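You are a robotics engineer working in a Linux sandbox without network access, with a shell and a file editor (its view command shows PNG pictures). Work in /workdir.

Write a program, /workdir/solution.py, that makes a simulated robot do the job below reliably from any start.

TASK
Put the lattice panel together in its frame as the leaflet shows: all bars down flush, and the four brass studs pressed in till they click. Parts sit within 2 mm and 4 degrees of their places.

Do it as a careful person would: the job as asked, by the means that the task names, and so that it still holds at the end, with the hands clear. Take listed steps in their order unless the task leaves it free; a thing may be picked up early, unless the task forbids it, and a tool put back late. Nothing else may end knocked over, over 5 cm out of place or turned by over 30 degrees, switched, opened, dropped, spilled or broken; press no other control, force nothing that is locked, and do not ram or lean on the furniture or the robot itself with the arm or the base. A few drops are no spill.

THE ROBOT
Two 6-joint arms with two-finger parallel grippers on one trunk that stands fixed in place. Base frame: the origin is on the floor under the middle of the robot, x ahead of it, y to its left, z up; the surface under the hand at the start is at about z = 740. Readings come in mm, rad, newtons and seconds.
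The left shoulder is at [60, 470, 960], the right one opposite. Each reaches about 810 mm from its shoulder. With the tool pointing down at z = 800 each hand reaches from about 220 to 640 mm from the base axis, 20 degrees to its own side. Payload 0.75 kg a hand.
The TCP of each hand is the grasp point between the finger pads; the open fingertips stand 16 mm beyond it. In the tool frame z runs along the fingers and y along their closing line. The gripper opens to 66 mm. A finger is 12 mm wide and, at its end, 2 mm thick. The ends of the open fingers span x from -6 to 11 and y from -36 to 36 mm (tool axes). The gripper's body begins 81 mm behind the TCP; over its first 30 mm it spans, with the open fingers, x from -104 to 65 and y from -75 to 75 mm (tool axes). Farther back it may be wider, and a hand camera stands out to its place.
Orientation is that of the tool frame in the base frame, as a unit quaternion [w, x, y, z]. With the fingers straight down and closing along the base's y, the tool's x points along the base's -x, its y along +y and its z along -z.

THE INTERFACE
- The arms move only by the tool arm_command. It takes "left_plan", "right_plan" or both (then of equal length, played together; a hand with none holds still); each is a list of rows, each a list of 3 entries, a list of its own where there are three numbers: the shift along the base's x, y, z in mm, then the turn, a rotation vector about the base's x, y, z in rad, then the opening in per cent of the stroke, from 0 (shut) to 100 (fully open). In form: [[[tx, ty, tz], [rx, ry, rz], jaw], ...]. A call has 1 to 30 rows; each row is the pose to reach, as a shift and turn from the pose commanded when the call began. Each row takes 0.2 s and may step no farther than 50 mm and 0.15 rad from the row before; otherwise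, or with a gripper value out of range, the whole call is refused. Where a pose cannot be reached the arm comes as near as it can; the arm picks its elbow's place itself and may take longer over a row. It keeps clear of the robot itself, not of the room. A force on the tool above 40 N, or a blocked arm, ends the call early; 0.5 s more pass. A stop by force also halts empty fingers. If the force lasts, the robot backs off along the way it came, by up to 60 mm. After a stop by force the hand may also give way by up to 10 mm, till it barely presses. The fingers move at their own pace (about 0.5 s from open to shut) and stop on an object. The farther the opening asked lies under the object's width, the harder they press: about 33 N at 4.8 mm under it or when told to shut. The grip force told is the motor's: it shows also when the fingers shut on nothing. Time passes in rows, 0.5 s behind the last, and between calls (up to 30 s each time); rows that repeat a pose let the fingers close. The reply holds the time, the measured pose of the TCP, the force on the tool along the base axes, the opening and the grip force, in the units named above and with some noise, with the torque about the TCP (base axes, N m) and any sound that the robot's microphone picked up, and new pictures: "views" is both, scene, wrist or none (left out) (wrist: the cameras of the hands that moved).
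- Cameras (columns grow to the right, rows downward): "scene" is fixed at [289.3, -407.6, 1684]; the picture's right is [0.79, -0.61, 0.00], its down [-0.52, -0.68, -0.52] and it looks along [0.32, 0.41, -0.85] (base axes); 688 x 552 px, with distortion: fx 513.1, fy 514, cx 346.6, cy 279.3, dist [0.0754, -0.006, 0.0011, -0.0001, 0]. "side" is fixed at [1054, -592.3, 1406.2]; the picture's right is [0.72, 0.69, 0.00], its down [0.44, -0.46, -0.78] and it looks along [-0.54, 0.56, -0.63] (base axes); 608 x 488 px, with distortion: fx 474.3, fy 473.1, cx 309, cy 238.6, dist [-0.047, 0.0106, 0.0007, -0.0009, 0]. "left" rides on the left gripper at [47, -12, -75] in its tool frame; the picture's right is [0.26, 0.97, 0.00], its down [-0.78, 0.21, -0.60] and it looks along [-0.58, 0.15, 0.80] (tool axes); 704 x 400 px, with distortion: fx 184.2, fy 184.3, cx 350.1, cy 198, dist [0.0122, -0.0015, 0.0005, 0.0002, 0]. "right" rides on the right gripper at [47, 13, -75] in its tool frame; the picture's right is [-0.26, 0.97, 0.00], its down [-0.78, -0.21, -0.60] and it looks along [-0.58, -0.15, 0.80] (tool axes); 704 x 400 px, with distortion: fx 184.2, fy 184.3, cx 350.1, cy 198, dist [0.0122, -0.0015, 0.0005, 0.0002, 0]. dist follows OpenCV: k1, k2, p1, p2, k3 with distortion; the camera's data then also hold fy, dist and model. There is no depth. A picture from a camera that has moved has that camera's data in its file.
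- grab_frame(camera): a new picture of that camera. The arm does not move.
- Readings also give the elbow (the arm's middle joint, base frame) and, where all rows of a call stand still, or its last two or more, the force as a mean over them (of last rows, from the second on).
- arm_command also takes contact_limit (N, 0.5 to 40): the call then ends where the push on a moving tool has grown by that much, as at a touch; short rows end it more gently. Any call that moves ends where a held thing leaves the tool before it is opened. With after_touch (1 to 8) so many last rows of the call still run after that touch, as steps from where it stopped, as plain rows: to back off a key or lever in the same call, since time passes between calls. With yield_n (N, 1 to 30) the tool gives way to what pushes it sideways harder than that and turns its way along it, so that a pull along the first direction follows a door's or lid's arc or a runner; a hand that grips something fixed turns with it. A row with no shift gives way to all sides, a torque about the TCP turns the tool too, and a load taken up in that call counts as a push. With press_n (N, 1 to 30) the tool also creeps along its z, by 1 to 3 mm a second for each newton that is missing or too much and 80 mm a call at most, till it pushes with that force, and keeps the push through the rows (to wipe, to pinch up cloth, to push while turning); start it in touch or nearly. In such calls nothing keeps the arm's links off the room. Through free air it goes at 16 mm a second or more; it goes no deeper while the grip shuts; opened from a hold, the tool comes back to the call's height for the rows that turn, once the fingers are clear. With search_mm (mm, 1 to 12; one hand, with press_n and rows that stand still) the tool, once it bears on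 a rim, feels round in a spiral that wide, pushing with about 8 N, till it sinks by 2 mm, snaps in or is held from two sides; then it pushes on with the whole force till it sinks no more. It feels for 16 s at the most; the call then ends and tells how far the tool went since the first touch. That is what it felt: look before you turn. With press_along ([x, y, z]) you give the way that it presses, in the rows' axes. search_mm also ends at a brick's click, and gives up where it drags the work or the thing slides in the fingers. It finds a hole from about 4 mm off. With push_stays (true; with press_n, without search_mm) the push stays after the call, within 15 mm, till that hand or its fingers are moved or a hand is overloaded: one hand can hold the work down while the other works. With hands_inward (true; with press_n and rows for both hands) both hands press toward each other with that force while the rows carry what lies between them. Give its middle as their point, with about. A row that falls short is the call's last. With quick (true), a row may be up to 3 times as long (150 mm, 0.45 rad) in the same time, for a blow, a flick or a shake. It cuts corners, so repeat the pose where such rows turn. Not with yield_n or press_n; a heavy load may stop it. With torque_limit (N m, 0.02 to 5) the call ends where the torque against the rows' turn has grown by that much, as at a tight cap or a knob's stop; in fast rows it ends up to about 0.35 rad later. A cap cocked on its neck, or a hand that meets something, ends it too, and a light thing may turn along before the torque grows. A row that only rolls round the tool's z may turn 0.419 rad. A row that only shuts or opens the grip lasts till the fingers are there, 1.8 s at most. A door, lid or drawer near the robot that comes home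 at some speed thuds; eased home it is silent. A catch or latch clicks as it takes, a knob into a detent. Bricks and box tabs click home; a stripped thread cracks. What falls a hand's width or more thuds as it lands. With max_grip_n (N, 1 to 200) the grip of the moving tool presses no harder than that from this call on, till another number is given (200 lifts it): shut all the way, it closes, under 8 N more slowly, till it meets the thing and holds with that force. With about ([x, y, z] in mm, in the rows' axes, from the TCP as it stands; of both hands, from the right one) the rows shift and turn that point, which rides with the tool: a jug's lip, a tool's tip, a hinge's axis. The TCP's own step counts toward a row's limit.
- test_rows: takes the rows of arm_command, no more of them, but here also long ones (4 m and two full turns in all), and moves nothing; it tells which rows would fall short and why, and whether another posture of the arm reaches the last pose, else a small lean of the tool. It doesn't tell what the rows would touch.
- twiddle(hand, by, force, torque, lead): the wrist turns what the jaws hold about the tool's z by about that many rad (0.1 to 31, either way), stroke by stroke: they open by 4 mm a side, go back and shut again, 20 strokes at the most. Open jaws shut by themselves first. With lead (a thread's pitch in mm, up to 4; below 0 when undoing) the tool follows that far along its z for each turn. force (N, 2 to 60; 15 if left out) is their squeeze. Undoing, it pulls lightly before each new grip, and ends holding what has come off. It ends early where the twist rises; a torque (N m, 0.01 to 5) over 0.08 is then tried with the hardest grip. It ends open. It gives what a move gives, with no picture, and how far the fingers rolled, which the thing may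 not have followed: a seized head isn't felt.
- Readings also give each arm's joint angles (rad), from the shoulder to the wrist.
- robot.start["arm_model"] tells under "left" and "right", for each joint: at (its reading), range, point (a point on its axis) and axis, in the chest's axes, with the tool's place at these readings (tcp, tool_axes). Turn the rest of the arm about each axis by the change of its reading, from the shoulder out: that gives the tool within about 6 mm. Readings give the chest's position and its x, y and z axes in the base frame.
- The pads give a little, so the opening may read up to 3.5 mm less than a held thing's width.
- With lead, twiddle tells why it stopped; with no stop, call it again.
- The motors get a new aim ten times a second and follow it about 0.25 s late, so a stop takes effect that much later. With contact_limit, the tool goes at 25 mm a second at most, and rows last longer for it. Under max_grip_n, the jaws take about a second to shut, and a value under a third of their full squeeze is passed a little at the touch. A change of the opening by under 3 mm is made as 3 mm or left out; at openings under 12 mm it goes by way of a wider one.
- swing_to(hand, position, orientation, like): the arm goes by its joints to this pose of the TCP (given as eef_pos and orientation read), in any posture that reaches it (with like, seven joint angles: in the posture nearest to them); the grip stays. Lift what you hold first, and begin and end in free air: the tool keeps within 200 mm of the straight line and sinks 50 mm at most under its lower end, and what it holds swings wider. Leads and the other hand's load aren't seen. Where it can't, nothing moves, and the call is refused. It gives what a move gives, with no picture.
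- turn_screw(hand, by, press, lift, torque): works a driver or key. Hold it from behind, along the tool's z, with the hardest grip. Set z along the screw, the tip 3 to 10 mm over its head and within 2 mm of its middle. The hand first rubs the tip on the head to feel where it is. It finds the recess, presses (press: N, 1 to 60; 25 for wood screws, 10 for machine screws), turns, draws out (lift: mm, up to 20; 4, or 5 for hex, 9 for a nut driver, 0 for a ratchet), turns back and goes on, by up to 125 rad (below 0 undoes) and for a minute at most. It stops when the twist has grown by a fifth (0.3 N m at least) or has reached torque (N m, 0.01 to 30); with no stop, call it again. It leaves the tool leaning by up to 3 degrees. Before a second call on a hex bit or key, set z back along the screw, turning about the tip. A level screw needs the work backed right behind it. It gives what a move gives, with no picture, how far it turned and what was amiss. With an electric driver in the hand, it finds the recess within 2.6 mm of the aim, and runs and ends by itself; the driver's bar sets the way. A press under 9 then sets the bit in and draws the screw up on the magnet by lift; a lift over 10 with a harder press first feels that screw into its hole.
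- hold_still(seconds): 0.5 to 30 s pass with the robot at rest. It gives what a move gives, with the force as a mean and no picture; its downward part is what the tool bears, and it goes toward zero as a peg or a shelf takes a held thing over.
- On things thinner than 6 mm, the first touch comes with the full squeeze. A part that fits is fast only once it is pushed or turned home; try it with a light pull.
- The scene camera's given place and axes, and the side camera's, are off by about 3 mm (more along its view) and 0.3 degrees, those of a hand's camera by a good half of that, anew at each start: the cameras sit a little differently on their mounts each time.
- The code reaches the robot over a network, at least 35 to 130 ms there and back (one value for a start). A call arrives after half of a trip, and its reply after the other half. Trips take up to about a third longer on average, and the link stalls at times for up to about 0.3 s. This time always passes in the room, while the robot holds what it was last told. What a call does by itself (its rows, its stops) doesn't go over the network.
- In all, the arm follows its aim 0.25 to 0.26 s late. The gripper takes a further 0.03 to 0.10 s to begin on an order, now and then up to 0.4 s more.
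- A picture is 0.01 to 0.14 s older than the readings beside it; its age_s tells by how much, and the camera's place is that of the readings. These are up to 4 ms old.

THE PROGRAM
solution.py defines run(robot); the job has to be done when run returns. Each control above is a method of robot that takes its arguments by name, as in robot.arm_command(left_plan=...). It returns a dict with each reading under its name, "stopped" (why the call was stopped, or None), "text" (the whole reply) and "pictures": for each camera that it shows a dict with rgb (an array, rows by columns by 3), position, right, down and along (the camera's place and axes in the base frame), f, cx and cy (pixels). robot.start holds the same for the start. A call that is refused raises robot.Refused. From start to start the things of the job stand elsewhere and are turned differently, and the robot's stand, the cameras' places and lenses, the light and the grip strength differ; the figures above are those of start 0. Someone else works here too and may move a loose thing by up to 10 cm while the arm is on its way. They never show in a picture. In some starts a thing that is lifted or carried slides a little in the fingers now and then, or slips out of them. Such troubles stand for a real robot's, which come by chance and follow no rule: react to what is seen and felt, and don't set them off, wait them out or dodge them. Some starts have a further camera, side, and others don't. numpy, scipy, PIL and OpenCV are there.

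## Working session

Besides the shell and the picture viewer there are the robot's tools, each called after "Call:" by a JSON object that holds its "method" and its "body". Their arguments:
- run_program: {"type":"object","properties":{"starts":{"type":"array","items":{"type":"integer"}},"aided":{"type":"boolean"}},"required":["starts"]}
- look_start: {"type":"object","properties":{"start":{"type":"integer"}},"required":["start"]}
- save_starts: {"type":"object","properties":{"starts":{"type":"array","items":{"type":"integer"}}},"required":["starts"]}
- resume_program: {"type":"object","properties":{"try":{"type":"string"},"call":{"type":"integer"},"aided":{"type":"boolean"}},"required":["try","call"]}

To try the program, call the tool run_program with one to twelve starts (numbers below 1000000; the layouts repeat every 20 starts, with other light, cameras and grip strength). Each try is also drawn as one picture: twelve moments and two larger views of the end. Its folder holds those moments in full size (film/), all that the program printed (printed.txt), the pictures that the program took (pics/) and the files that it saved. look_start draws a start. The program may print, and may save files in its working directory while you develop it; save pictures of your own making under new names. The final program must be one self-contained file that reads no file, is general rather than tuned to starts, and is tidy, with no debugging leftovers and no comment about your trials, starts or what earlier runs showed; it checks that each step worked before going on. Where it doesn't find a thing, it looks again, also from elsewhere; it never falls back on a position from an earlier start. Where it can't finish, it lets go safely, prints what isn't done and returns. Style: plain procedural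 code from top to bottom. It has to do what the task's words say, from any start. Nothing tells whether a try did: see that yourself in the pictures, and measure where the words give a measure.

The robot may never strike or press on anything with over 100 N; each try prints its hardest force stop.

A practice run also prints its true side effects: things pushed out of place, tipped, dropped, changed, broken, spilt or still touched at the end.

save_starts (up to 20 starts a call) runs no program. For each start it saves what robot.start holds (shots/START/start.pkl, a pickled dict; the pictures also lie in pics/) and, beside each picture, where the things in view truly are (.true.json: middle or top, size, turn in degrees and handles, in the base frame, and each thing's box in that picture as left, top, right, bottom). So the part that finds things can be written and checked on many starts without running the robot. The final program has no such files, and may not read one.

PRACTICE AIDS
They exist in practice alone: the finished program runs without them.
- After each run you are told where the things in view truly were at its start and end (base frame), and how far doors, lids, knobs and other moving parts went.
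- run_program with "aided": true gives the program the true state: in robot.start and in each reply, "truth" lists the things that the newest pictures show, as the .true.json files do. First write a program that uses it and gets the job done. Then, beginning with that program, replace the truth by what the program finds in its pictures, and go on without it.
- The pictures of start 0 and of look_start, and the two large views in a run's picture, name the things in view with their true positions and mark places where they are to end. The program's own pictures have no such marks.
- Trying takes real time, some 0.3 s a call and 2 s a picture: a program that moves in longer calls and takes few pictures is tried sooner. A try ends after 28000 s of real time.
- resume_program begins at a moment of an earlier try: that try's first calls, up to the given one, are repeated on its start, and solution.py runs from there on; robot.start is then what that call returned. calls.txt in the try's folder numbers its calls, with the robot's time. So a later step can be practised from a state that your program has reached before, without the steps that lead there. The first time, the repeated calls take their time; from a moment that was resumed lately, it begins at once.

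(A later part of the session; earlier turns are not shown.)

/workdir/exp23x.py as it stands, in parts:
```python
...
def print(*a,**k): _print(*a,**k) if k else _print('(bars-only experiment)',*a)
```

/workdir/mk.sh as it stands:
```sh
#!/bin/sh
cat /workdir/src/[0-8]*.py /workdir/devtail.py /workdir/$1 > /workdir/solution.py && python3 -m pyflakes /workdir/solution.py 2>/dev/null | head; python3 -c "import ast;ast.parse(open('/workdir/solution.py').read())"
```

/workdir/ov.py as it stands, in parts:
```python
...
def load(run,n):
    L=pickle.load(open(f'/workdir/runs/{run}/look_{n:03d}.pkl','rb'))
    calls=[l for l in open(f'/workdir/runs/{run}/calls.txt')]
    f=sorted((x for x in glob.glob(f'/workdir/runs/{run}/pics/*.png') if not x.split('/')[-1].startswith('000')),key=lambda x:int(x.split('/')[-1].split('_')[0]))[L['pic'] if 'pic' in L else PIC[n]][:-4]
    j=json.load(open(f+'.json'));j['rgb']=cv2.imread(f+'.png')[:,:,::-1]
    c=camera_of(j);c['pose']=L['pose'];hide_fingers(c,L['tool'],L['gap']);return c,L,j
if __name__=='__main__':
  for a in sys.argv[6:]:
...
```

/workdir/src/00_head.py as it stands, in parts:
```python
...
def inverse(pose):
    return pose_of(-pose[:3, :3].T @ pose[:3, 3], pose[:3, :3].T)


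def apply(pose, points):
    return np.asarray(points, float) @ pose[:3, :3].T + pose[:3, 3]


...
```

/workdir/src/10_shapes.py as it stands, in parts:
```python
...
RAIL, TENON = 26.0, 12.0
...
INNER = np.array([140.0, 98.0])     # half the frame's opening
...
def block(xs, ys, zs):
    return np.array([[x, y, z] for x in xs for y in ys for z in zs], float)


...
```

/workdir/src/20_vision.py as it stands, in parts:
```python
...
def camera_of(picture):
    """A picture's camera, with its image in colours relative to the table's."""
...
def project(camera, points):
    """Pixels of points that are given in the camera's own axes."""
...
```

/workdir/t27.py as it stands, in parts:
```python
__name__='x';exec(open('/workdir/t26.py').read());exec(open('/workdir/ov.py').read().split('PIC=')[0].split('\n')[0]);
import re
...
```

View /workdir/v.png

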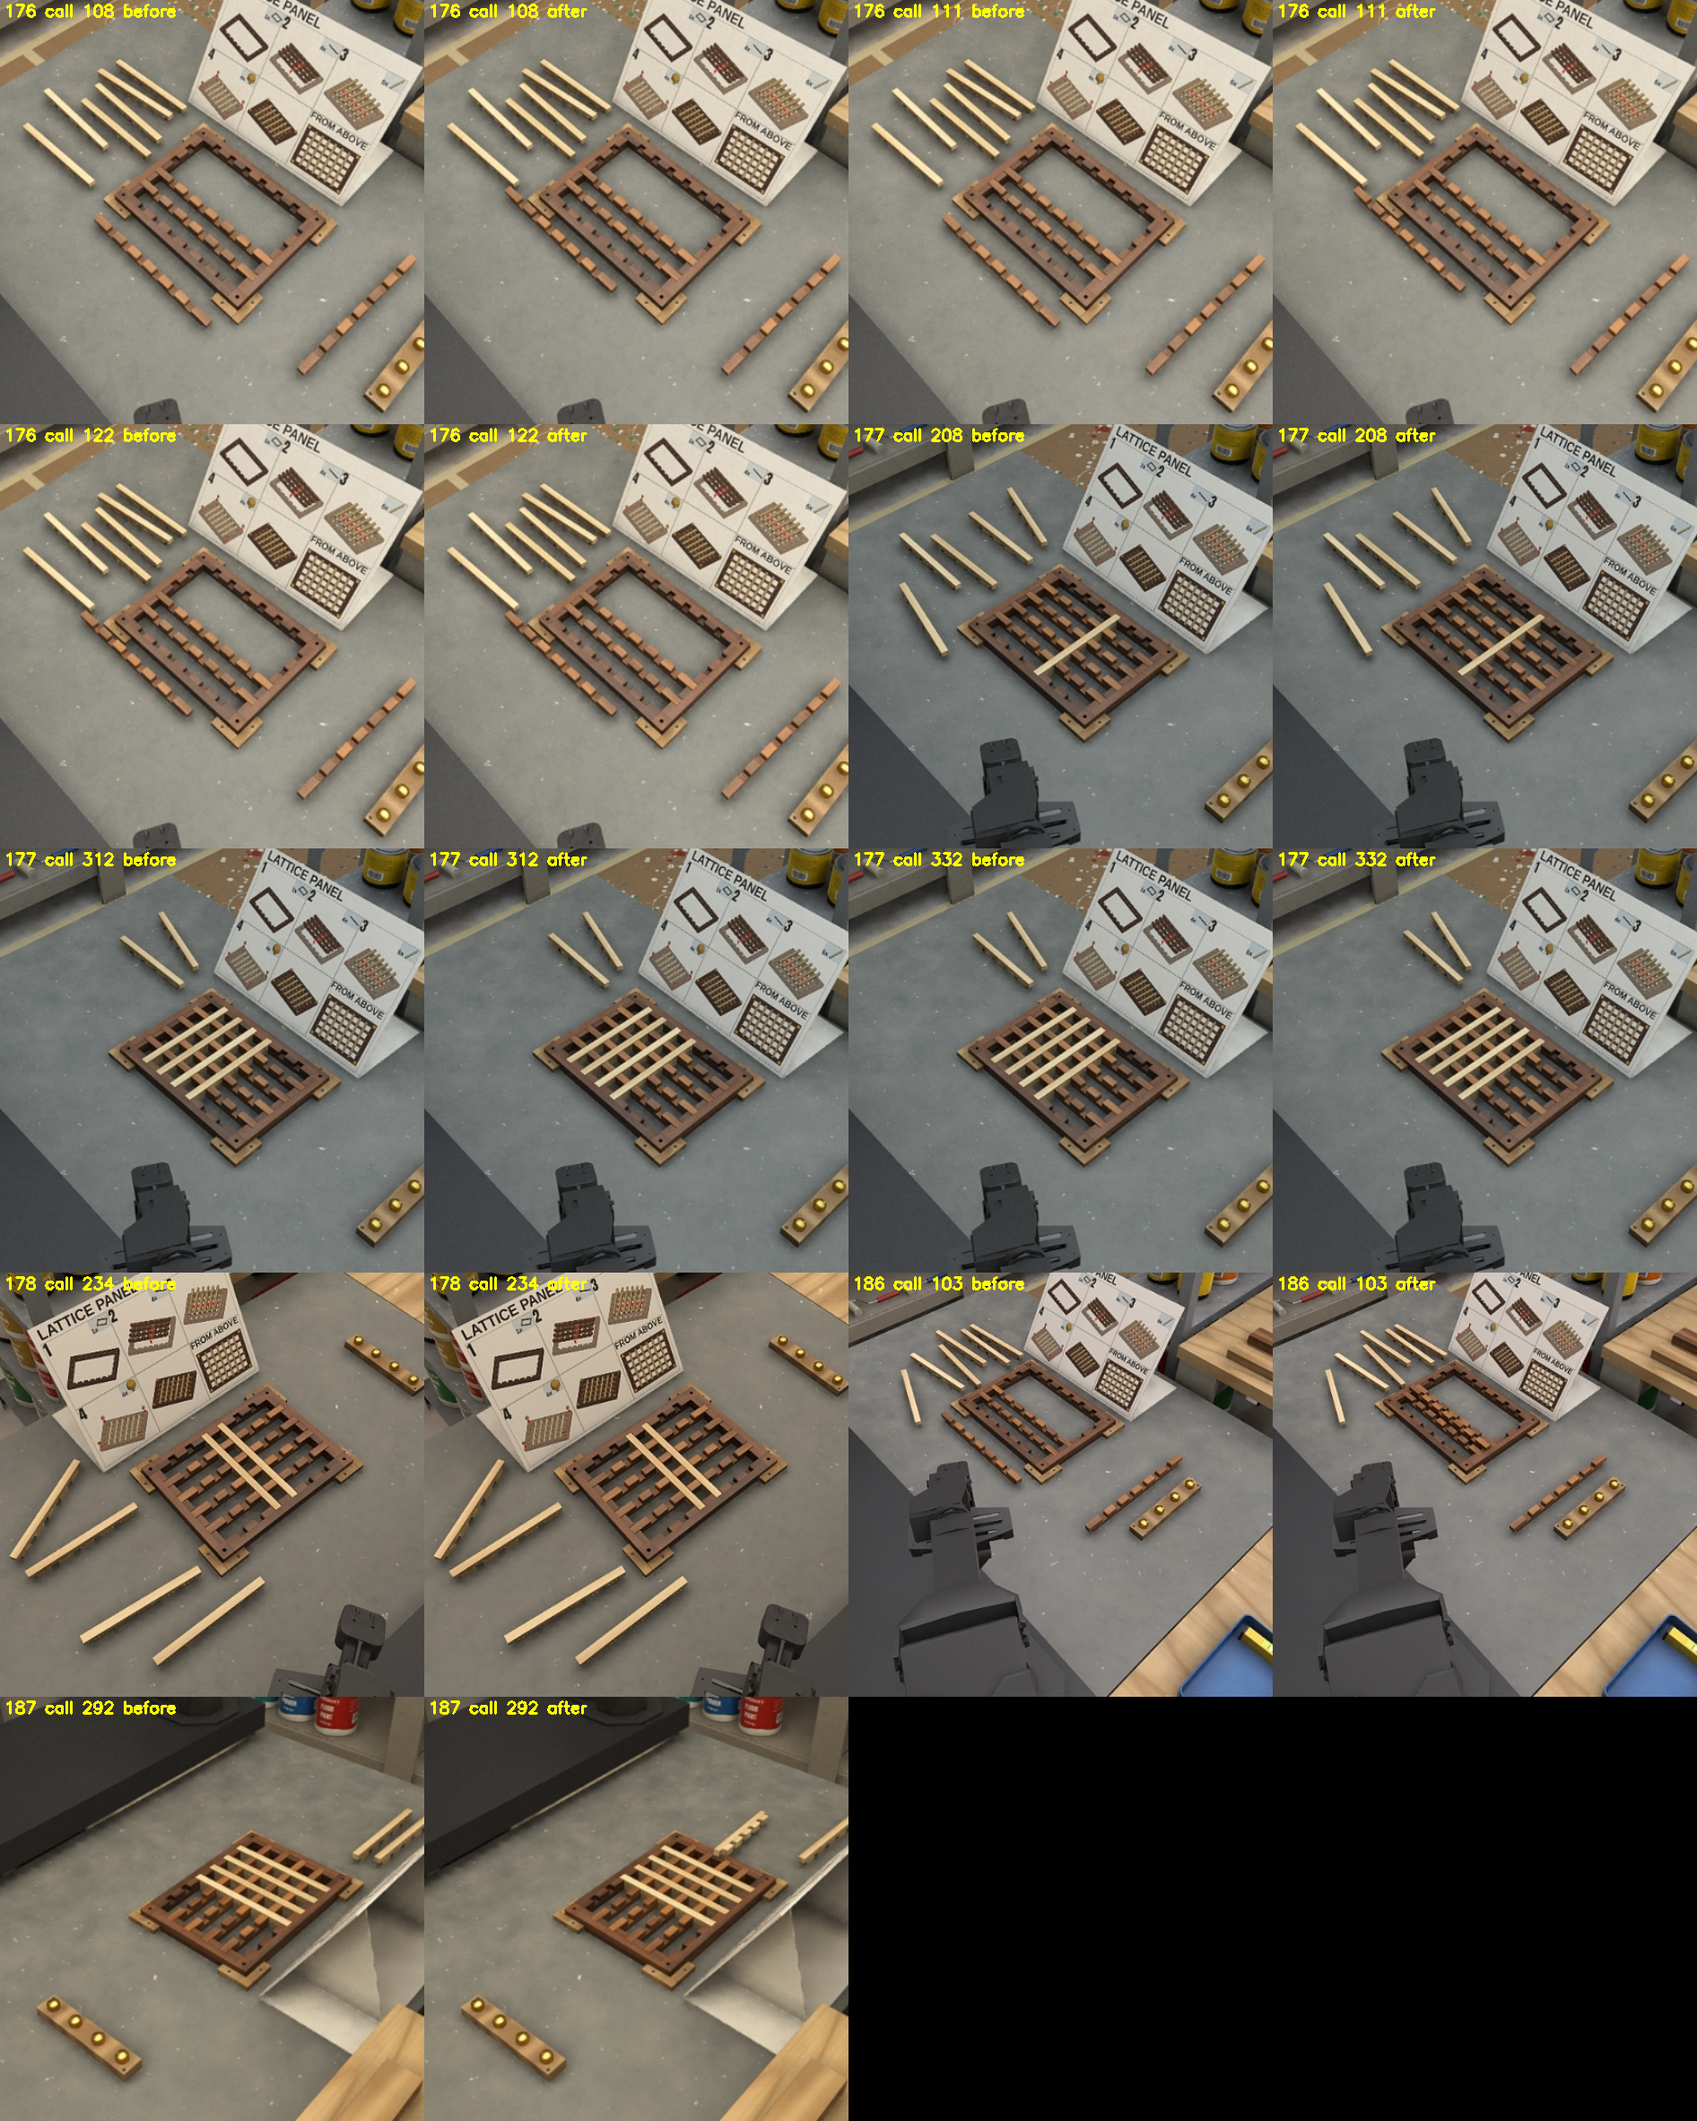

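```bash
cd /workdir; cat > t51.py <<'E'
exec(open('/workdir/dev.py').read())
d='runs/050_start187/pics'
S=sorted(glob.glob(d+'/*scene.png'),key=lambda x:int(x.split('/')[-1].split('_')[0]))
j=json.load(open(S[2][:-4]+'.json'));j['rgb']=cv2.imread(S[2])[:,:,::-1];c=camera_of(j)
P=project(c,apply(inverse(c['pose']),np.array([[750,-110,790],[750,190,790],[800,190,960],[800,-110,960.]]))).astype(np.int32)
G=[cv2.GaussianBlur(cv2.imread(f,0).astype(np.float32),(0,0),.8) for f in S];m=np.zeros(G[0].shape,np.uint8);cv2.fillConvexPoly(m,P,1)
print([(f.split('/')[-1][:3],round(np.corrcoef(G[2][m>0],g[m>0])[0,1],2)) for f,g in zip(S,G)])
a,b=cv2.imread(S[2]),cv2.imread(S[-1]);df=cv2.absdiff(a,b)*3
cv2.polylines(df,[P],True,(0,255,0),1)
cv2.imwrite('v.png',np.hstack([a,b,df]))
E
python3 t51.py
```

```text
[('000', np.float64(1.0)), ('006', np.float64(1.0)), ('025', np.float64(1.0)), ('060', np.float64(1.0)), ('092', np.float64(1.0)), ('113', np.float64(1.0)), ('145', np.float64(1.0)), ('167', np.float64(1.0)), ('196', np.float64(1.0)), ('230', np.float64(1.0)), ('258', np.float64(1.0)), ('288', np.float64(1.0)), ('320', np.float64(1.0)), ('336', np.float64(0.98)), ('337', np.float64(0.98)), ('363', np.float64(0.98)), ('393', np.float64(0.98)), ('413', np.float64(0.77)), ('452', np.float64(0.77)), ('472', np.float64(0.77)), ('509', np.float64(0.77)), ('529', np.float64(0.77)), ('560', np.float64(0.77)), ('593', np.float64(0.77))]
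```

View /workdir/v.png

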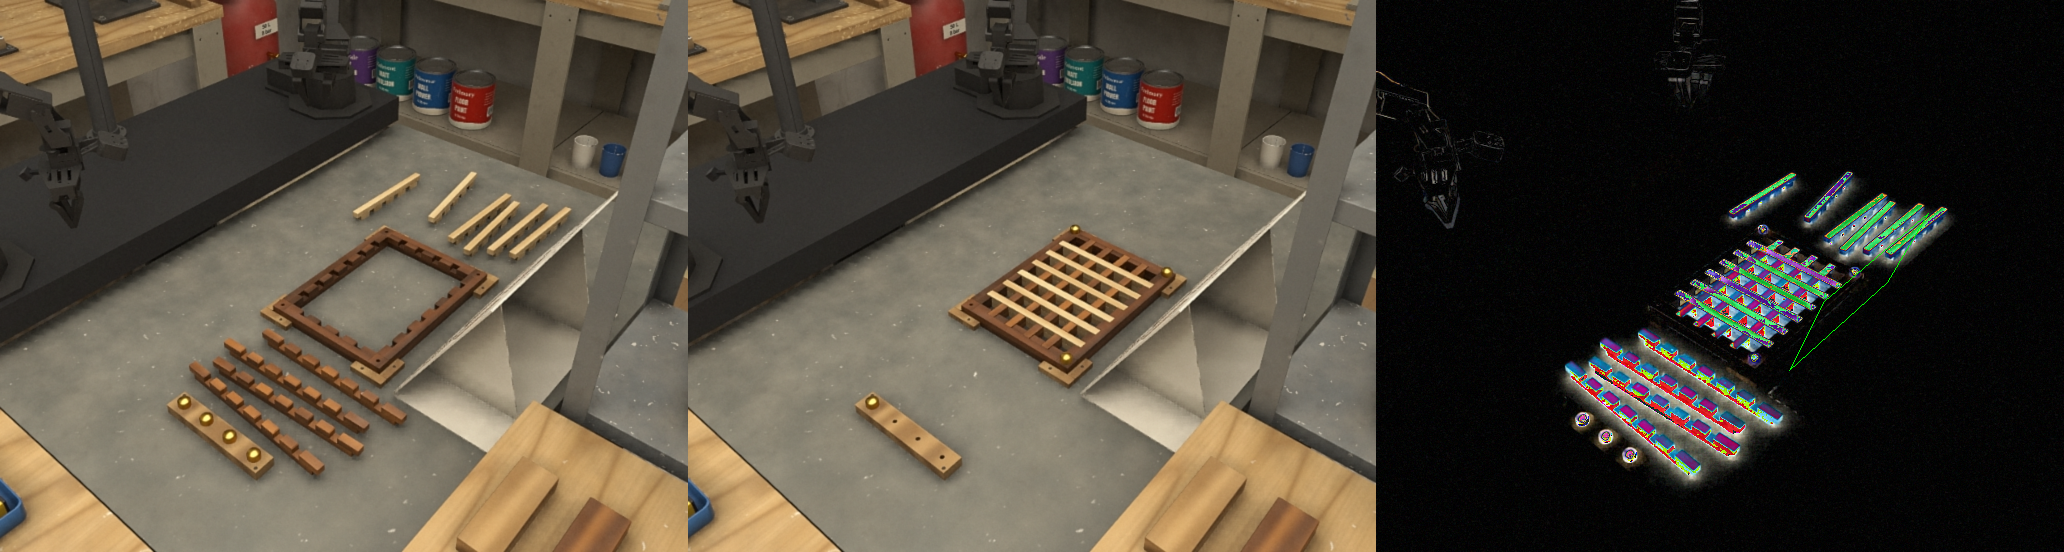

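```bash
cd /workdir; sed -n 92,140p runs/050_start176/calls.txt | tr '\n' ';'; echo; ls runs/050_start176/pics/*.png | sed 's/.*\///' | awk -F_ '$1>=110 && $1<=165' | tr '\n' ' '; python3 - <<'E'
import glob,cv2,numpy as np
P=[p for p in sorted(glob.glob('/workdir/runs/050_start176/pics/*.png')) if 117<=int(p.split('/')[-1][:3])<=160 and 'scene' not in p]
ims=[]
for p in P[:9]:
    im=cv2.imread(p);cv2.putText(im,p.split('/')[-1],(4,18),0,.6,(0,255,255),2);ims.append(im)
while len(ims)%3: ims.append(ims[0]*0)
cv2.imwrite('/workdir/v.png',np.vstack([np.hstack(ims[i:i+3]) for i in range(0,len(ims),3)]))
E
```

```text
92 193.4 s arm_command;93 194.7 s arm_command;94 196.1 s arm_command;95 200.7 s arm_command;96 200.7 s grab_frame;97 205.0 s arm_command;98 205.1 s grab_frame;99 208.3 s arm_command;100 208.3 s grab_frame;101 210.8 s arm_command;102 212.0 s arm_command;103 213.2 s arm_command;104 214.3 s arm_command;105 215.7 s arm_command;106 216.8 s arm_command;107 217.9 s arm_command;108 219.2 s swing_to;109 220.3 s arm_command;110 221.5 s arm_command;111 222.7 s swing_to;112 223.9 s arm_command;113 225.3 s arm_command;114 226.7 s arm_command;115 230.1 s arm_command;116 230.1 s grab_frame;117 234.2 s arm_command;118 234.3 s grab_frame;119 236.9 s arm_command;120 238.0 s arm_command;121 239.3 s arm_command;122 240.7 s swing_to;123 242.0 s arm_command;124 243.3 s arm_command;125 246.7 s arm_command;126 246.8 s grab_frame;127 251.0 s arm_command;128 251.1 s grab_frame;129 254.2 s arm_command;130 255.3 s arm_command;131 256.7 s arm_command;132 257.8 s arm_command;133 259.2 s arm_command;134 260.8 s arm_command;135 263.0 s arm_command;136 264.4 s arm_command;137 264.5 s grab_frame;138 268.7 s arm_command;139 272.5 s arm_command;140 273.8 s arm_command;
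117_scene.png 119_left.png 121_left.png 139_scene.png 141_left.png 150_scene.png 152_left.png 162_left.png 
```

View /workdir/v.png

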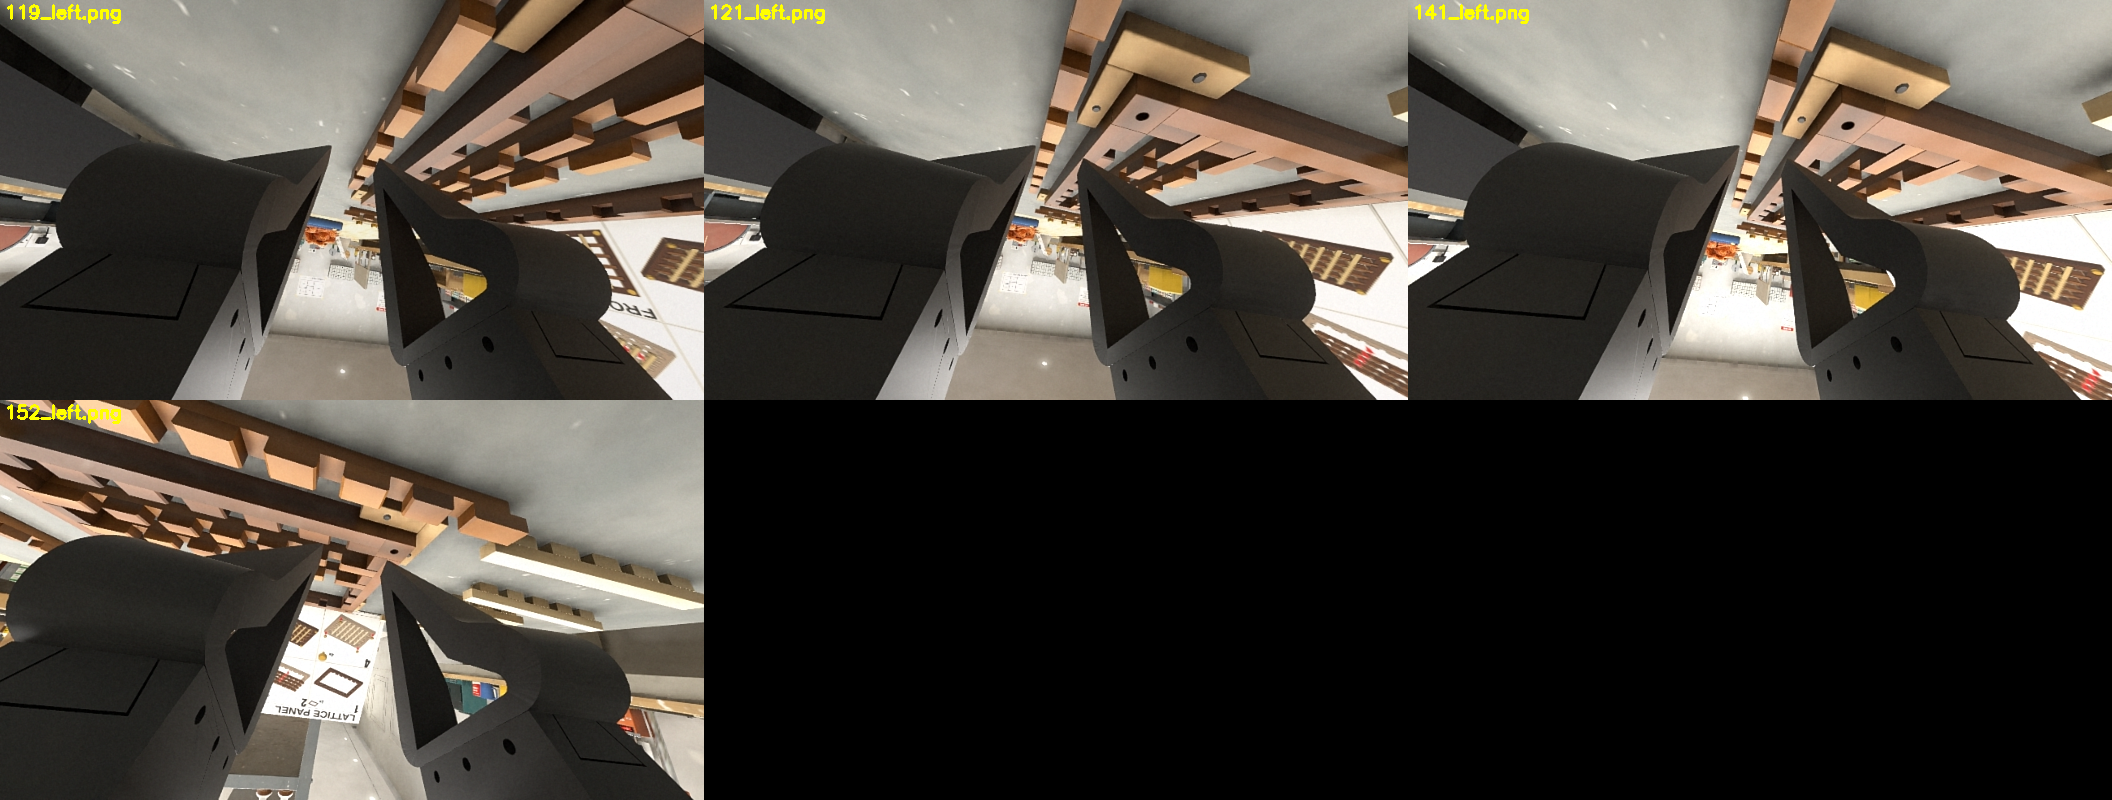

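```bash
cd /workdir; cp solution.py bak/final_049.py; grep -n "STOPPED" devtail.py | head; grep -B8 -A4 STOPPED runs/045_start153/trace.txt | cut -c1-200; ./mk.sh exp22.py
```

```text
10:            if r.get('stopped'): tr('   STOPPED call',s.n,r['stopped'])
    tip [ 0.5 -0.3  2.3] rot [-3. -2.  1.] F [ 4.3 -1.8 -0.6]
    tip [-5.   2.  -3.1] rot [ 8. 16.  0.] F [ 0.5 -0.5 10.1]
    tip [-5.5  2.2 -3.6] rot [10. 18.  0.] F [-2.5  1.3  9.9]
    tip [-4.2  1.8 -3.6] rot [12.  8. -3.] F [-5.3  1.6 14.5]
    tip [-4.   1.9 -3.5] rot [12. 10. -3.] F [-11.3   4.4  18.6]
    tip [-3.5  1.8 -3.8] rot [13.  7. -3.] F [-14.    4.4  20.5]
    tip [-3.3  1.7 -4.1] rot [13.  7. -3.] F [-17.9   7.8  25.9]
    tip [-3.1  1.4 -4.2] rot [15.  5. -4.] F [-22.7   9.9  29.7]
   STOPPED call 459 stopped in row 3 (left hand): the force on the tool passed its limit at 40 N (the readings are from after the stop); the commanded pose is now the measured one
   KEYS call 459 {'heard': 'snap'}
    tip [-3.   1.8 -1.7] rot [13. 15. -1.] F [-7.2  3.2  0.8]
    tip [ 0.4 -1.3  2.1] rot [-3. -1.  1.] F [ 2.  -1.9 -1.4]
    tip [ 1.4 -0.7 26.8] rot [-1. -6.  3.] F [ 2.6 -1.3 -0.6]
```

Call:
{"method": "run_program", "body": {"starts": [176,177,172,178,167]}}

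```text
start 176: the program ran to its end; ended at 1215 s after 673 calls; force stops 0; side effects: none; picture: runs/051_start176/film.png
truly, at the start (base frame, mm): long teak bar middle [635.0, -175.0, 752.0], turned 3.0 degrees; long teak bar middle [523.0, -215.0, 752.0], turned 1.0 degrees; long teak bar middle [593.0, -278.0, 752.0], turned -3.0 degrees; long teak bar middle [612.0, -325.0, 752.0], turned 3.0 degrees; short ash bar middle [435.0, 372.0, 752.0], turned -89.0 degrees; short ash bar middle [521.0, 426.0, 752.0], turned -93.0 degrees; short ash bar middle [564.0, 343.0, 752.0], turned -90.0 degrees; short ash bar middle [612.0, 359.0, 752.0], turned -92.0 degrees; short ash bar middle [660.0, 391.0, 752.0], turned -85.0 degrees; short ash bar middle [702.0, 385.0, 752.0], turned -88.0 degrees; brass stud middle [509.0, -380.0, 758.0], turned -90.0 degrees; brass stud middle [561.0, -380.0, 758.0], turned -90.0 degrees; brass stud middle [613.0, -380.0, 758.0], turned -90.0 degrees; brass stud middle [665.0, -380.0, 758.0], turned -90.0 degrees; lattice frame middle [572.0, 40.0, 752.0], turned -90.0 degrees
truly, at the end (base frame, mm): long teak bar middle [509.0, 41.0, 752.0], turned 90.0 degrees; long teak bar middle [551.0, 41.0, 752.0], turned 90.0 degrees; long teak bar middle [593.0, 41.0, 752.0], turned 90.0 degrees; long teak bar middle [635.0, 41.0, 752.0], turned 90.0 degrees; short ash bar middle [572.0, 146.0, 752.0], turned 180.0 degrees; short ash bar middle [572.0, 104.0, 752.0], turned 180.0 degrees; short ash bar middle [572.0, 62.0, 752.0], turned 0.0 degrees; short ash bar middle [572.0, 20.0, 752.0], turned 0.0 degrees; short ash bar middle [572.0, -22.0, 752.0], turned -180.0 degrees; short ash bar middle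 [573.0, -64.0, 752.0], turned 180.0 degrees; brass stud middle [461.0, -113.0, 764.0], turned -14.0 degrees; brass stud middle [683.0, -113.0, 764.0], turned -15.0 degrees; brass stud middle [461.0, 193.0, 764.0], turned 12.0 degrees; brass stud middle [683.0, 193.0, 764.0], turned 0.0 degrees
Done: all bars are flush and the four studs have clicked.

start 177: the program ran to its end; ended at 1054 s after 603 calls; force stops 0; side effects: none; picture: runs/051_start177/film.png
truly, at the start (base frame, mm): long teak bar middle [612.0, -182.0, 752.0], turned 1.0 degrees; long teak bar middle [519.0, -221.0, 752.0], turned -3.0 degrees; long teak bar middle [575.0, -266.0, 752.0], turned -1.0 degrees; long teak bar middle [569.0, -316.0, 752.0], turned 3.0 degrees; short ash bar middle [394.0, 284.0, 752.0], turned -102.0 degrees; short ash bar middle [506.0, 419.0, 752.0], turned -92.0 degrees; short ash bar middle [559.0, 368.0, 752.0], turned -90.0 degrees; short ash bar middle [601.0, 343.0, 752.0], turned -94.0 degrees; short ash bar middle [668.0, 376.0, 752.0], turned -92.0 degrees; short ash bar middle [762.0, 394.0, 752.0], turned -109.0 degrees; brass stud middle [509.0, -380.0, 758.0], turned -90.0 degrees; brass stud middle [561.0, -380.0, 758.0], turned -90.0 degrees; brass stud middle [613.0, -380.0, 758.0], turned -90.0 degrees; brass stud middle [665.0, -380.0, 758.0], turned -90.0 degrees; lattice frame middle [572.0, 40.0, 752.0], turned -90.0 degrees
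truly, at the end (base frame, mm): long teak bar middle [509.0, 40.0, 752.0], turned 90.0 degrees; long teak bar middle [551.0, 40.0, 752.0], turned 90.0 degrees; long teak bar middle [635.0, 40.0, 752.0], turned 90.0 degrees; long teak bar middle [593.0, 40.0, 752.0], turned 90.0 degrees; short ash bar middle [572.0, 103.0, 752.0], turned 0.0 degrees; short ash bar middle [572.0, 145.0, 752.0], turned 0.0 degrees; short ash bar middle [572.0, 61.0, 752.0], turned 0.0 degrees; short ash bar middle [572.0, 19.0, 752.0], turned 0.0 degrees; short ash bar middle [572.0, -23.0, 752.0], turned 180.0 degrees; short ash bar middle [572.0, -65.0, 752.0], turned 0.0 degrees; brass stud middle [461.0, -112.0, 764.0], turned -16.0 degrees; brass stud middle [684.0, 193.0, 764.0], turned -75.0 degrees; brass stud middle [462.0, 194.0, 764.0], turned 0.0 degrees; brass stud middle [683.0, -113.0, 764.0], turned -106.0 degrees
Done: all bars are flush and the four studs have clicked.

start 172: the program ran to its end; ended at 1095 s after 627 calls; force stops 0; side effects: none; picture: runs/051_start172/film.png
truly, at the start (base frame, mm): long teak bar middle [597.0, -175.0, 752.0], turned 3.0 degrees; long teak bar middle [590.0, -217.0, 752.0], turned 2.0 degrees; long teak bar middle [603.0, -277.0, 752.0], turned 3.0 degrees; long teak bar middle [593.0, -321.0, 752.0], turned -1.0 degrees; short ash bar middle [441.0, 394.0, 752.0], turned -93.0 degrees; short ash bar middle [500.0, 379.0, 752.0], turned -83.0 degrees; short ash bar middle [569.0, 339.0, 752.0], turned -85.0 degrees; short ash bar middle [610.0, 376.0, 752.0], turned -89.0 degrees; short ash bar middle [659.0, 357.0, 752.0], turned -94.0 degrees; short ash bar middle [706.0, 419.0, 752.0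], turned -93.0 degrees; brass stud middle [509.0, -380.0, 758.0], turned -90.0 degrees; brass stud middle [561.0, -380.0, 758.0], turned -90.0 degrees; brass stud middle [613.0, -380.0, 758.0], turned -90.0 degrees; brass stud middle [665.0, -380.0, 758.0], turned -90.0 degrees; lattice frame middle [572.0, 40.0, 752.0], turned -90.0 degrees
truly, at the end (base frame, mm): long teak bar middle [509.0, 40.0, 752.0], turned 90.0 degrees; long teak bar middle [551.0, 39.0, 752.0], turned 90.0 degrees; long teak bar middle [635.0, 39.0, 752.0], turned 90.0 degrees; long teak bar middle [593.0, 39.0, 752.0], turned 90.0 degrees; short ash bar middle [572.0, 102.0, 752.0], turned 180.0 degrees; short ash bar middle [572.0, 144.0, 752.0], turned 0.0 degrees; short ash bar middle [572.0, 60.0, 752.0], turned 0.0 degrees; short ash bar middle [572.0, 18.0, 752.0], turned 0.0 degrees; short ash bar middle [572.0, -24.0, 752.0], turned 180.0 degrees; short ash bar middle [572.0, -66.0, 752.0], turned 180.0 degrees; brass stud middle [460.0, -113.0, 764.0], turned -14.0 degrees; brass stud middle [682.0, -114.0, 764.0], turned -16.0 degrees; brass stud middle [461.0, 193.0, 764.0], turned 32.0 degrees; brass stud middle [683.0, 192.0, 764.0], turned 7.0 degrees
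Done: all bars are flush and the four studs have clicked.

start 178: the program ran to its end; ended at 1254 s after 646 calls; force stops 0; side effects: none; picture: runs/051_start178/film.png
truly, at the start (base frame, mm): long teak bar middle [613.0, -182.0, 752.0], turned -1.0 degrees; long teak bar middle [588.0, -228.0, 752.0], turned -3.0 degrees; long teak bar middle [591.0, -269.0, 752.0], turned -2.0 degrees; long teak bar middle [594.0, -326.0, 752.0], turned -5.0 degrees; short ash bar middle [381.0, 286.0, 752.0], turned -92.0 degrees; short ash bar middle [474.0, 357.0, 752.0], turned -97.0 degrees; short ash bar middle [534.0, 382.0, 752.0], turned -82.0 degrees; short ash bar middle [592.0, 338.0, 752.0], turned -96.0 degrees; short ash bar middle [638.0, 369.0, 752.0], turned -92.0 degrees; short ash bar middle [737.0, 386.0, 752.0], turned -61.0 degrees; brass stud middle [509.0, -380.0, 758.0], turned -90.0 degrees; brass stud middle [561.0, -380.0, 758.0], turned -90.0 degrees; brass stud middle [613.0, -380.0, 758.0], turned -90.0 degrees; brass stud middle [665.0, -380.0, 758.0], turned -90.0 degrees; lattice frame middle [572.0, 40.0, 752.0], turned -90.0 degrees
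truly, at the end (base frame, mm): long teak bar middle [509.0, 41.0, 752.0], turned 90.0 degrees; long teak bar middle [635.0, 40.0, 752.0], turned 90.0 degrees; long teak bar middle [551.0, 40.0, 752.0], turned 90.0 degrees; long teak bar middle [593.0, 40.0, 752.0], turned 90.0 degrees; short ash bar middle [572.0, -65.0, 752.0], turned 180.0 degrees; short ash bar middle [572.0, 103.0, 752.0], turned 180.0 degrees; short ash bar middle [572.0, 61.0, 752.0], turned 0.0 degrees; short ash bar middle [572.0, 19.0, 752.0], turned 0.0 degrees; short ash bar middle [572.0, 145.0, 752.0], turned 0.0 degrees; short ash bar middle [572.0, -23.0, 752.0], turned 180.0 degrees; brass stud middle [460.0, -112.0, 764.0], turned -31.0 degrees; brass stud middle [684.0, 192.0, 764.0], turned -46.0 degrees; brass stud middle [462.0, 194.0, 764.0], turned -105.0 degrees; brass stud middle [682.0, -114.0, 764.0], turned -30.0 degrees
Done: all bars are flush and the four studs have clicked.

start 167: the program ran to its end; ended at 1110 s after 623 calls; force stops 0; side effects: none; picture: runs/051_start167/film.png
truly, at the start (base frame, mm): long teak bar middle [638.0, -182.0, 752.0], turned 0.0 degrees; long teak bar middle [605.0, -237.0, 752.0], turned 2.0 degrees; long teak bar middle [625.0, -278.0, 752.0], turned 3.0 degrees; long teak bar middle [603.0, -325.0, 752.0], turned -3.0 degrees; short ash bar middle [368.0, 316.0, 752.0], turned -91.0 degrees; short ash bar middle [483.0, 405.0, 752.0], turned -81.0 degrees; short ash bar middle [576.0, 371.0, 752.0], turned -91.0 degrees; short ash bar middle [615.0, 356.0, 752.0], turned -86.0 degrees; short ash bar middle [659.0, 387.0, 752.0], turned -90.0 degrees; short ash bar middle [701.0, 405.0,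 752.0], turned -92.0 degrees; brass stud middle [509.0, -380.0, 758.0], turned -90.0 degrees; brass stud middle [561.0, -380.0, 758.0], turned -90.0 degrees; brass stud middle [613.0, -380.0, 758.0], turned -90.0 degrees; brass stud middle [665.0, -380.0, 758.0], turned -90.0 degrees; tool tray middle [395.0, -700.0, 757.0], turned -90.0 degrees; pocket level middle [467.0, -700.0, 760.0], turned -87.0 degrees
truly, at the end (base frame, mm): long teak bar middle [509.0, 40.0, 752.0], turned 90.0 degrees; long teak bar middle [551.0, 40.0, 752.0], turned 90.0 degrees; long teak bar middle [593.0, 40.0, 752.0], turned 90.0 degrees; long teak bar middle [635.0, 40.0, 752.0], turned 90.0 degrees; short ash bar middle [572.0, 145.0, 752.0], turned 180.0 degrees; short ash bar middle [572.0, 19.0, 752.0], turned 0.0 degrees; short ash bar middle [572.0, 61.0, 752.0], turned 180.0 degrees; short ash bar middle [572.0, 103.0, 752.0], turned 0.0 degrees; short ash bar middle [572.0, -23.0, 752.0], turned 180.0 degrees; short ash bar middle [572.0, -65.0, 752.0], turned 180.0 degrees; brass stud middle [461.0, -113.0, 764.0], turned -106.0 degrees; brass stud middle [683.0, -113.0, 764.0], turned -151.0 degrees; brass stud middle [683.0, 193.0, 764.0], turned -2.0 degrees; brass stud middle [461.0, 193.0, 764.0], turned -82.0 degrees
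Done: all bars are flush and the four studs have clicked.
```

```bash
cd /workdir; for r in runs/051*; do echo == $r; grep -E -B3 -A3 "STOPPED|out of reach" $r/trace.txt | cut -c1-190; done; grep -c "took False" runs/051*/trace.txt
```

```text
== runs/051_start167
  align True shift 0 cross 23/27
  settle 0 True [ 1.2 -0.4 -1.6  1.2 -0.4 -1.6]
  settle 1 True [-0.6 -0.5  0.5 -0.6 -0.5  0.5]
   STOPPED call 241 stopped in row 4 (left hand): the held thing left the tool; the commanded pose is now the measured one
  MOVE FAILED
  took False 0.0
SET ASIDE
--
  align True shift 0 cross 9/15
  settle 0 True [ 0.5  0.7 -1.1  0.5  0.7 -1.1]
  settle 1 True [ 0.2 -0.3  0.3  0.2 -0.3  0.3]
   STOPPED call 314 stopped in row 4 (left hand): the held thing left the tool; the commanded pose is now the measured one
  MOVE FAILED
  took False 0.0
SET ASIDE
== runs/051_start172
  align True shift 0 cross 24/27
  settle 1 True [-0.6 -1.1  1.4 -0.6 -1.1  1.4]
  settle 4 True [-0.1 -0.8  0.4 -0.1 -0.8  0.4]
   STOPPED call 241 stopped in row 4 (left hand): the held thing left the tool; the commanded pose is now the measured one
  MOVE FAILED
  took False 0.0
SET ASIDE
== runs/051_start176
  align True shift 0 cross 20/27
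  settle 1 True [ 0.3 -0.8  1.   0.3 -0.8  1. ]
  settle 1 True [-1.  -0.2  0.4 -1.  -0.2  0.4]
   STOPPED call 289 stopped in row 4 (left hand): the held thing left the tool; the commanded pose is now the measured one
  MOVE FAILED
  took False 0.0
SET ASIDE
--
  settle 5 True [-0.   1.1 -0.8 -0.   1.1 -0.8]
  took True 13.2
  TO [394.4  41. ] roll 0 head -90 lean 15 roll 0 False strain 0.1
   STOPPED call 422 stopped in row 7 (left hand): the held thing left the tool; the commanded pose is now the measured one
  TRAVEL FAILED
  LOWER FAILED call 423 0.0
SET ASIDE
== runs/051_start177
  align True shift 0 cross 117/156
  settle 0 True [-2.7 -0.2 -0.8 -2.7 -0.2 -0.8]
  settle 1 True [-1.2  0.1 -0.3 -1.2  0.1 -0.3]
   STOPPED call 88 stopped in row 4 (right hand): the held thing left the tool; the commanded pose is now the measured one
  MOVE FAILED
  took False 0.0
SET ASIDE
== runs/051_start178
  settle 1 True [ 0.1 -0.2 -0.   0.1 -0.2 -0. ]
  took True 26.2
  TO [556.5  44. ] roll 0 head 0 lean 40 roll 0 True strain 0.2
   STOPPED call 64 stopped in row 6 (right hand): the held thing left the tool; the commanded pose is now the measured one
  TRAVEL FAILED
  LOWER FAILED call 65 0.0
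SET ASIDE
--
  align True shift 0 cross 25/27
  settle 1 True [ 0.  -1.1  0.8  0.  -1.1  0.8]
  settle 4 True [ 0.   0.3 -0.5  0.   0.3 -0.5]
   STOPPED call 265 stopped in row 4 (left hand): the held thing left the tool; the commanded pose is now the measured one
  MOVE FAILED
  took False 0.0
SET ASIDE
runs/051_start167/trace.txt:3
runs/051_start172/trace.txt:1
runs/051_start176/trace.txt:3
runs/051_start177/trace.txt:1
runs/051_start178/trace.txt:1
```

```bash
cd /workdir; cat > t52.py <<'E'
import sys
A=sys.argv[1:];sys.argv=['x','051_start176','v.png','2','2','-']
exec(open('/workdir/ov.py').read().split("if __name__")[0])
W,L_,H=map(float,A[:3]);ims=[]
def cleats():
    out=[];a,b=INNER+RAIL+1
    for sx,sy in product((1,-1),repeat=2):
        out+=[block((a-L_,a+W),(b,b+W),(-12,H-12))*[sx,sy,1],block((a,a+W),(b-L_,b+W),(-12,H-12))*[sx,sy,1]]
    return out
for n in A[3:]:
    c,L,j=load('051_start176',int(n));im=cv2.resize(j['rgb'][:,:,::-1],None,fx=1.4,fy=1.4,interpolation=cv2.INTER_CUBIC)
    for B in cleats():
        for i,k in product(range(8),repeat=2):
            if i<k and (B[i]!=B[k]).sum()==1:
                P=apply(inverse(c['pose'])@L['things'][0]['pose'],np.linspace(B[i],B[k],30))
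                for u,v in (project(c,P)[P[:,2]>10]+.5)*1.4-.5: cv2.circle(im,(int(round(u)),int(round(v))),0,(0,255,0),-1)
    cv2.putText(im,n,(4,16),0,.55,(0,255,255),1);ims.append(im[:400])
cv2.imwrite('v.png',np.vstack([np.hstack(ims[i:i+2]) for i in range(0,len(ims),2)]))
E
ls runs/051_start176/look_0[0-2]*; ls runs/051_start176/look_[56]* | tr '\n' ' ' | sed 's/runs.051_start176.look_//g'; grep -n "finish call" runs/051_start176/trace.txt | tail -5
```

```text
runs/051_start176/look_007.pkl
runs/051_start176/look_009.pkl
runs/051_start176/look_011.pkl
runs/051_start176/look_014.pkl
runs/051_start176/look_016.pkl
runs/051_start176/look_018.pkl
runs/051_start176/look_022.pkl
502.pkl 515.pkl 523.pkl 536.pkl 554.pkl 562.pkl 574.pkl 584.pkl 593.pkl 609.pkl 618.pkl 628.pkl 643.pkl 653.pkl 663.pkl 663:  finish call 487 [573.3  18.9]
694:  finish call 534 [685.4 192.2]
741:  finish call 591 [463.4 193.6]
773:  finish call 626 [ 683.4 -113.8]
804:  finish call 661 [ 461.4 -112.4]
```

```bash
cd /workdir; python3 t52.py 18 30 12 9 11 16 593 663 536
```

```text
(no output)
```

View /workdir/v.png

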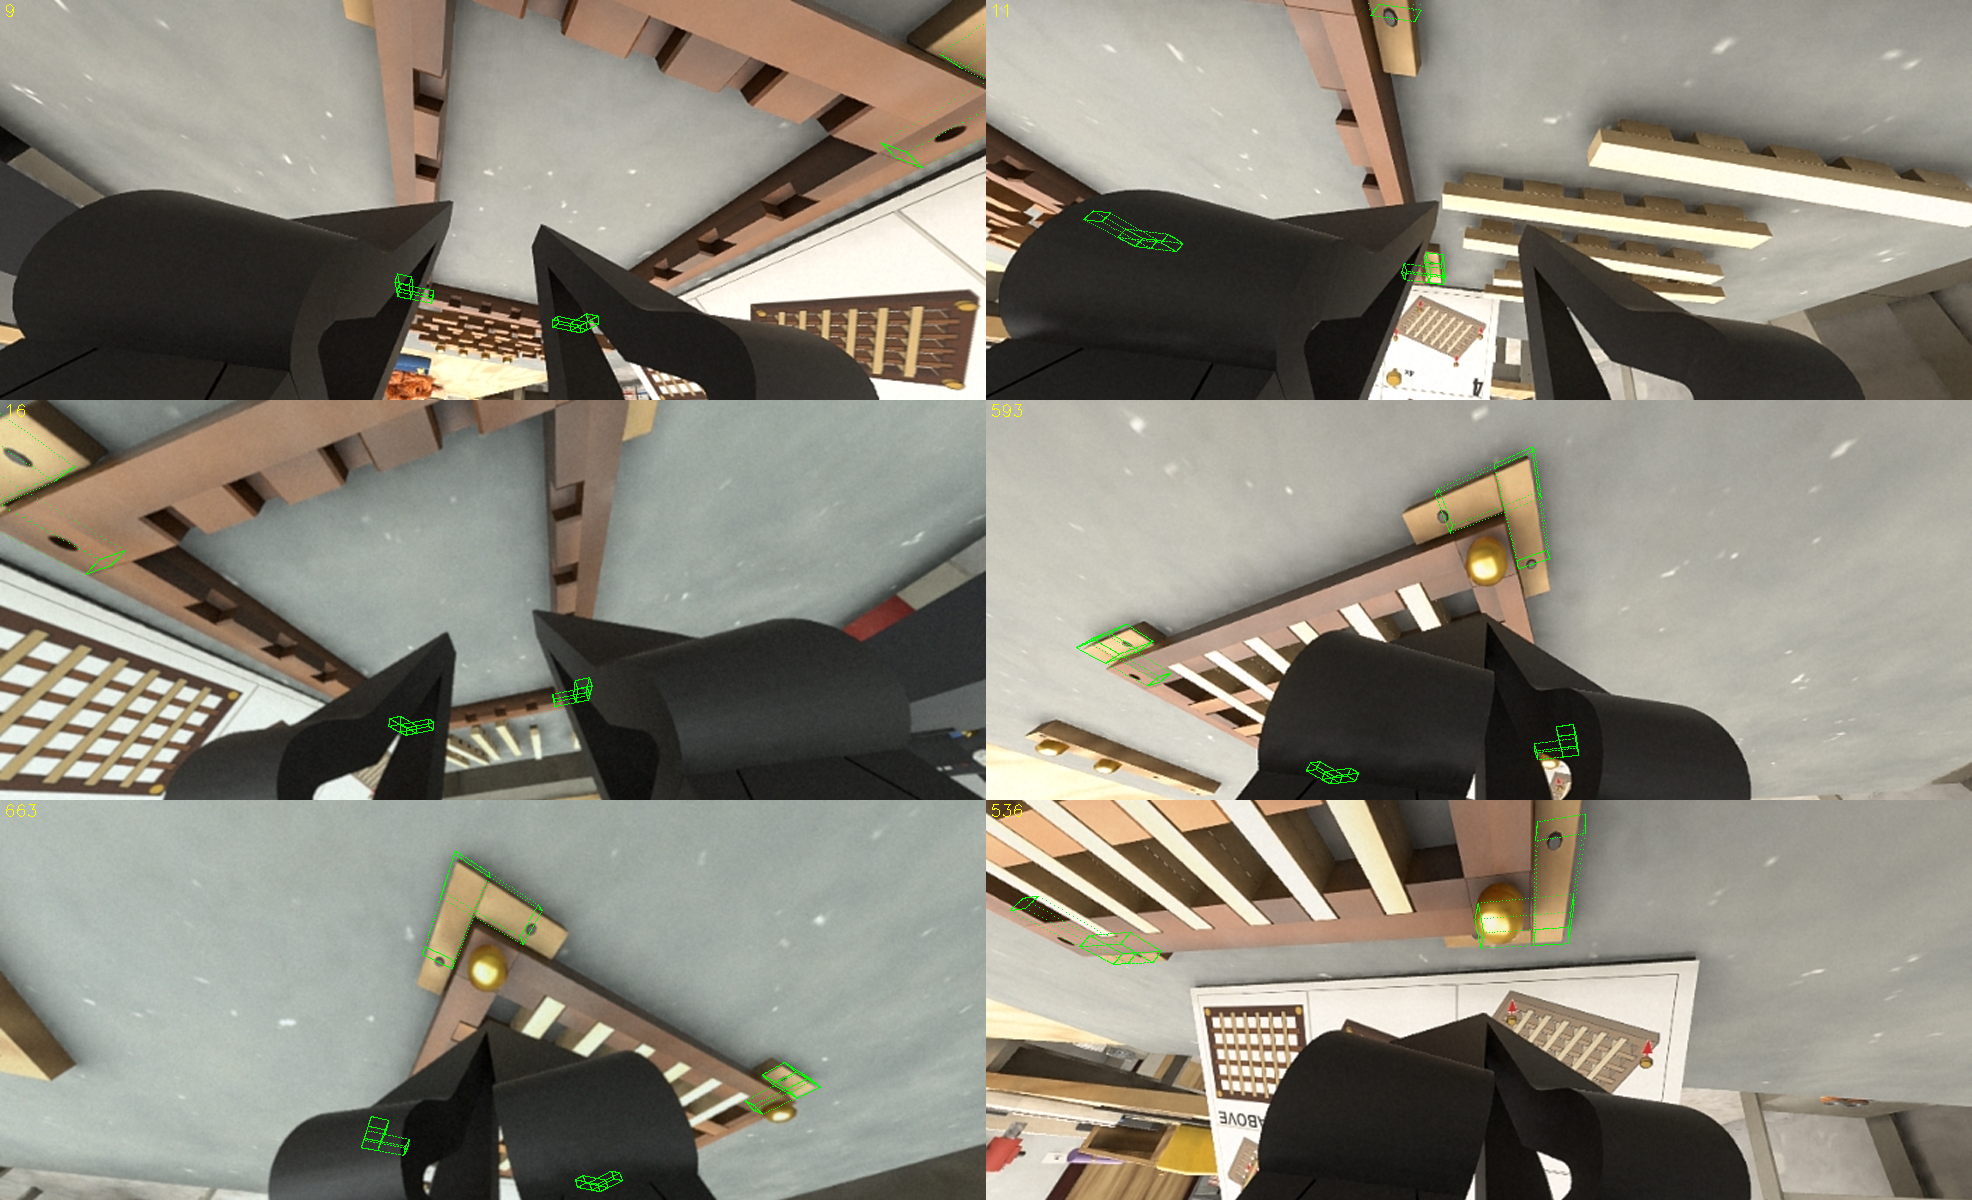

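```bash
cd /workdir; python3 t52.py 18 46 10 593 663 11 16
```

```text
(no output)
```

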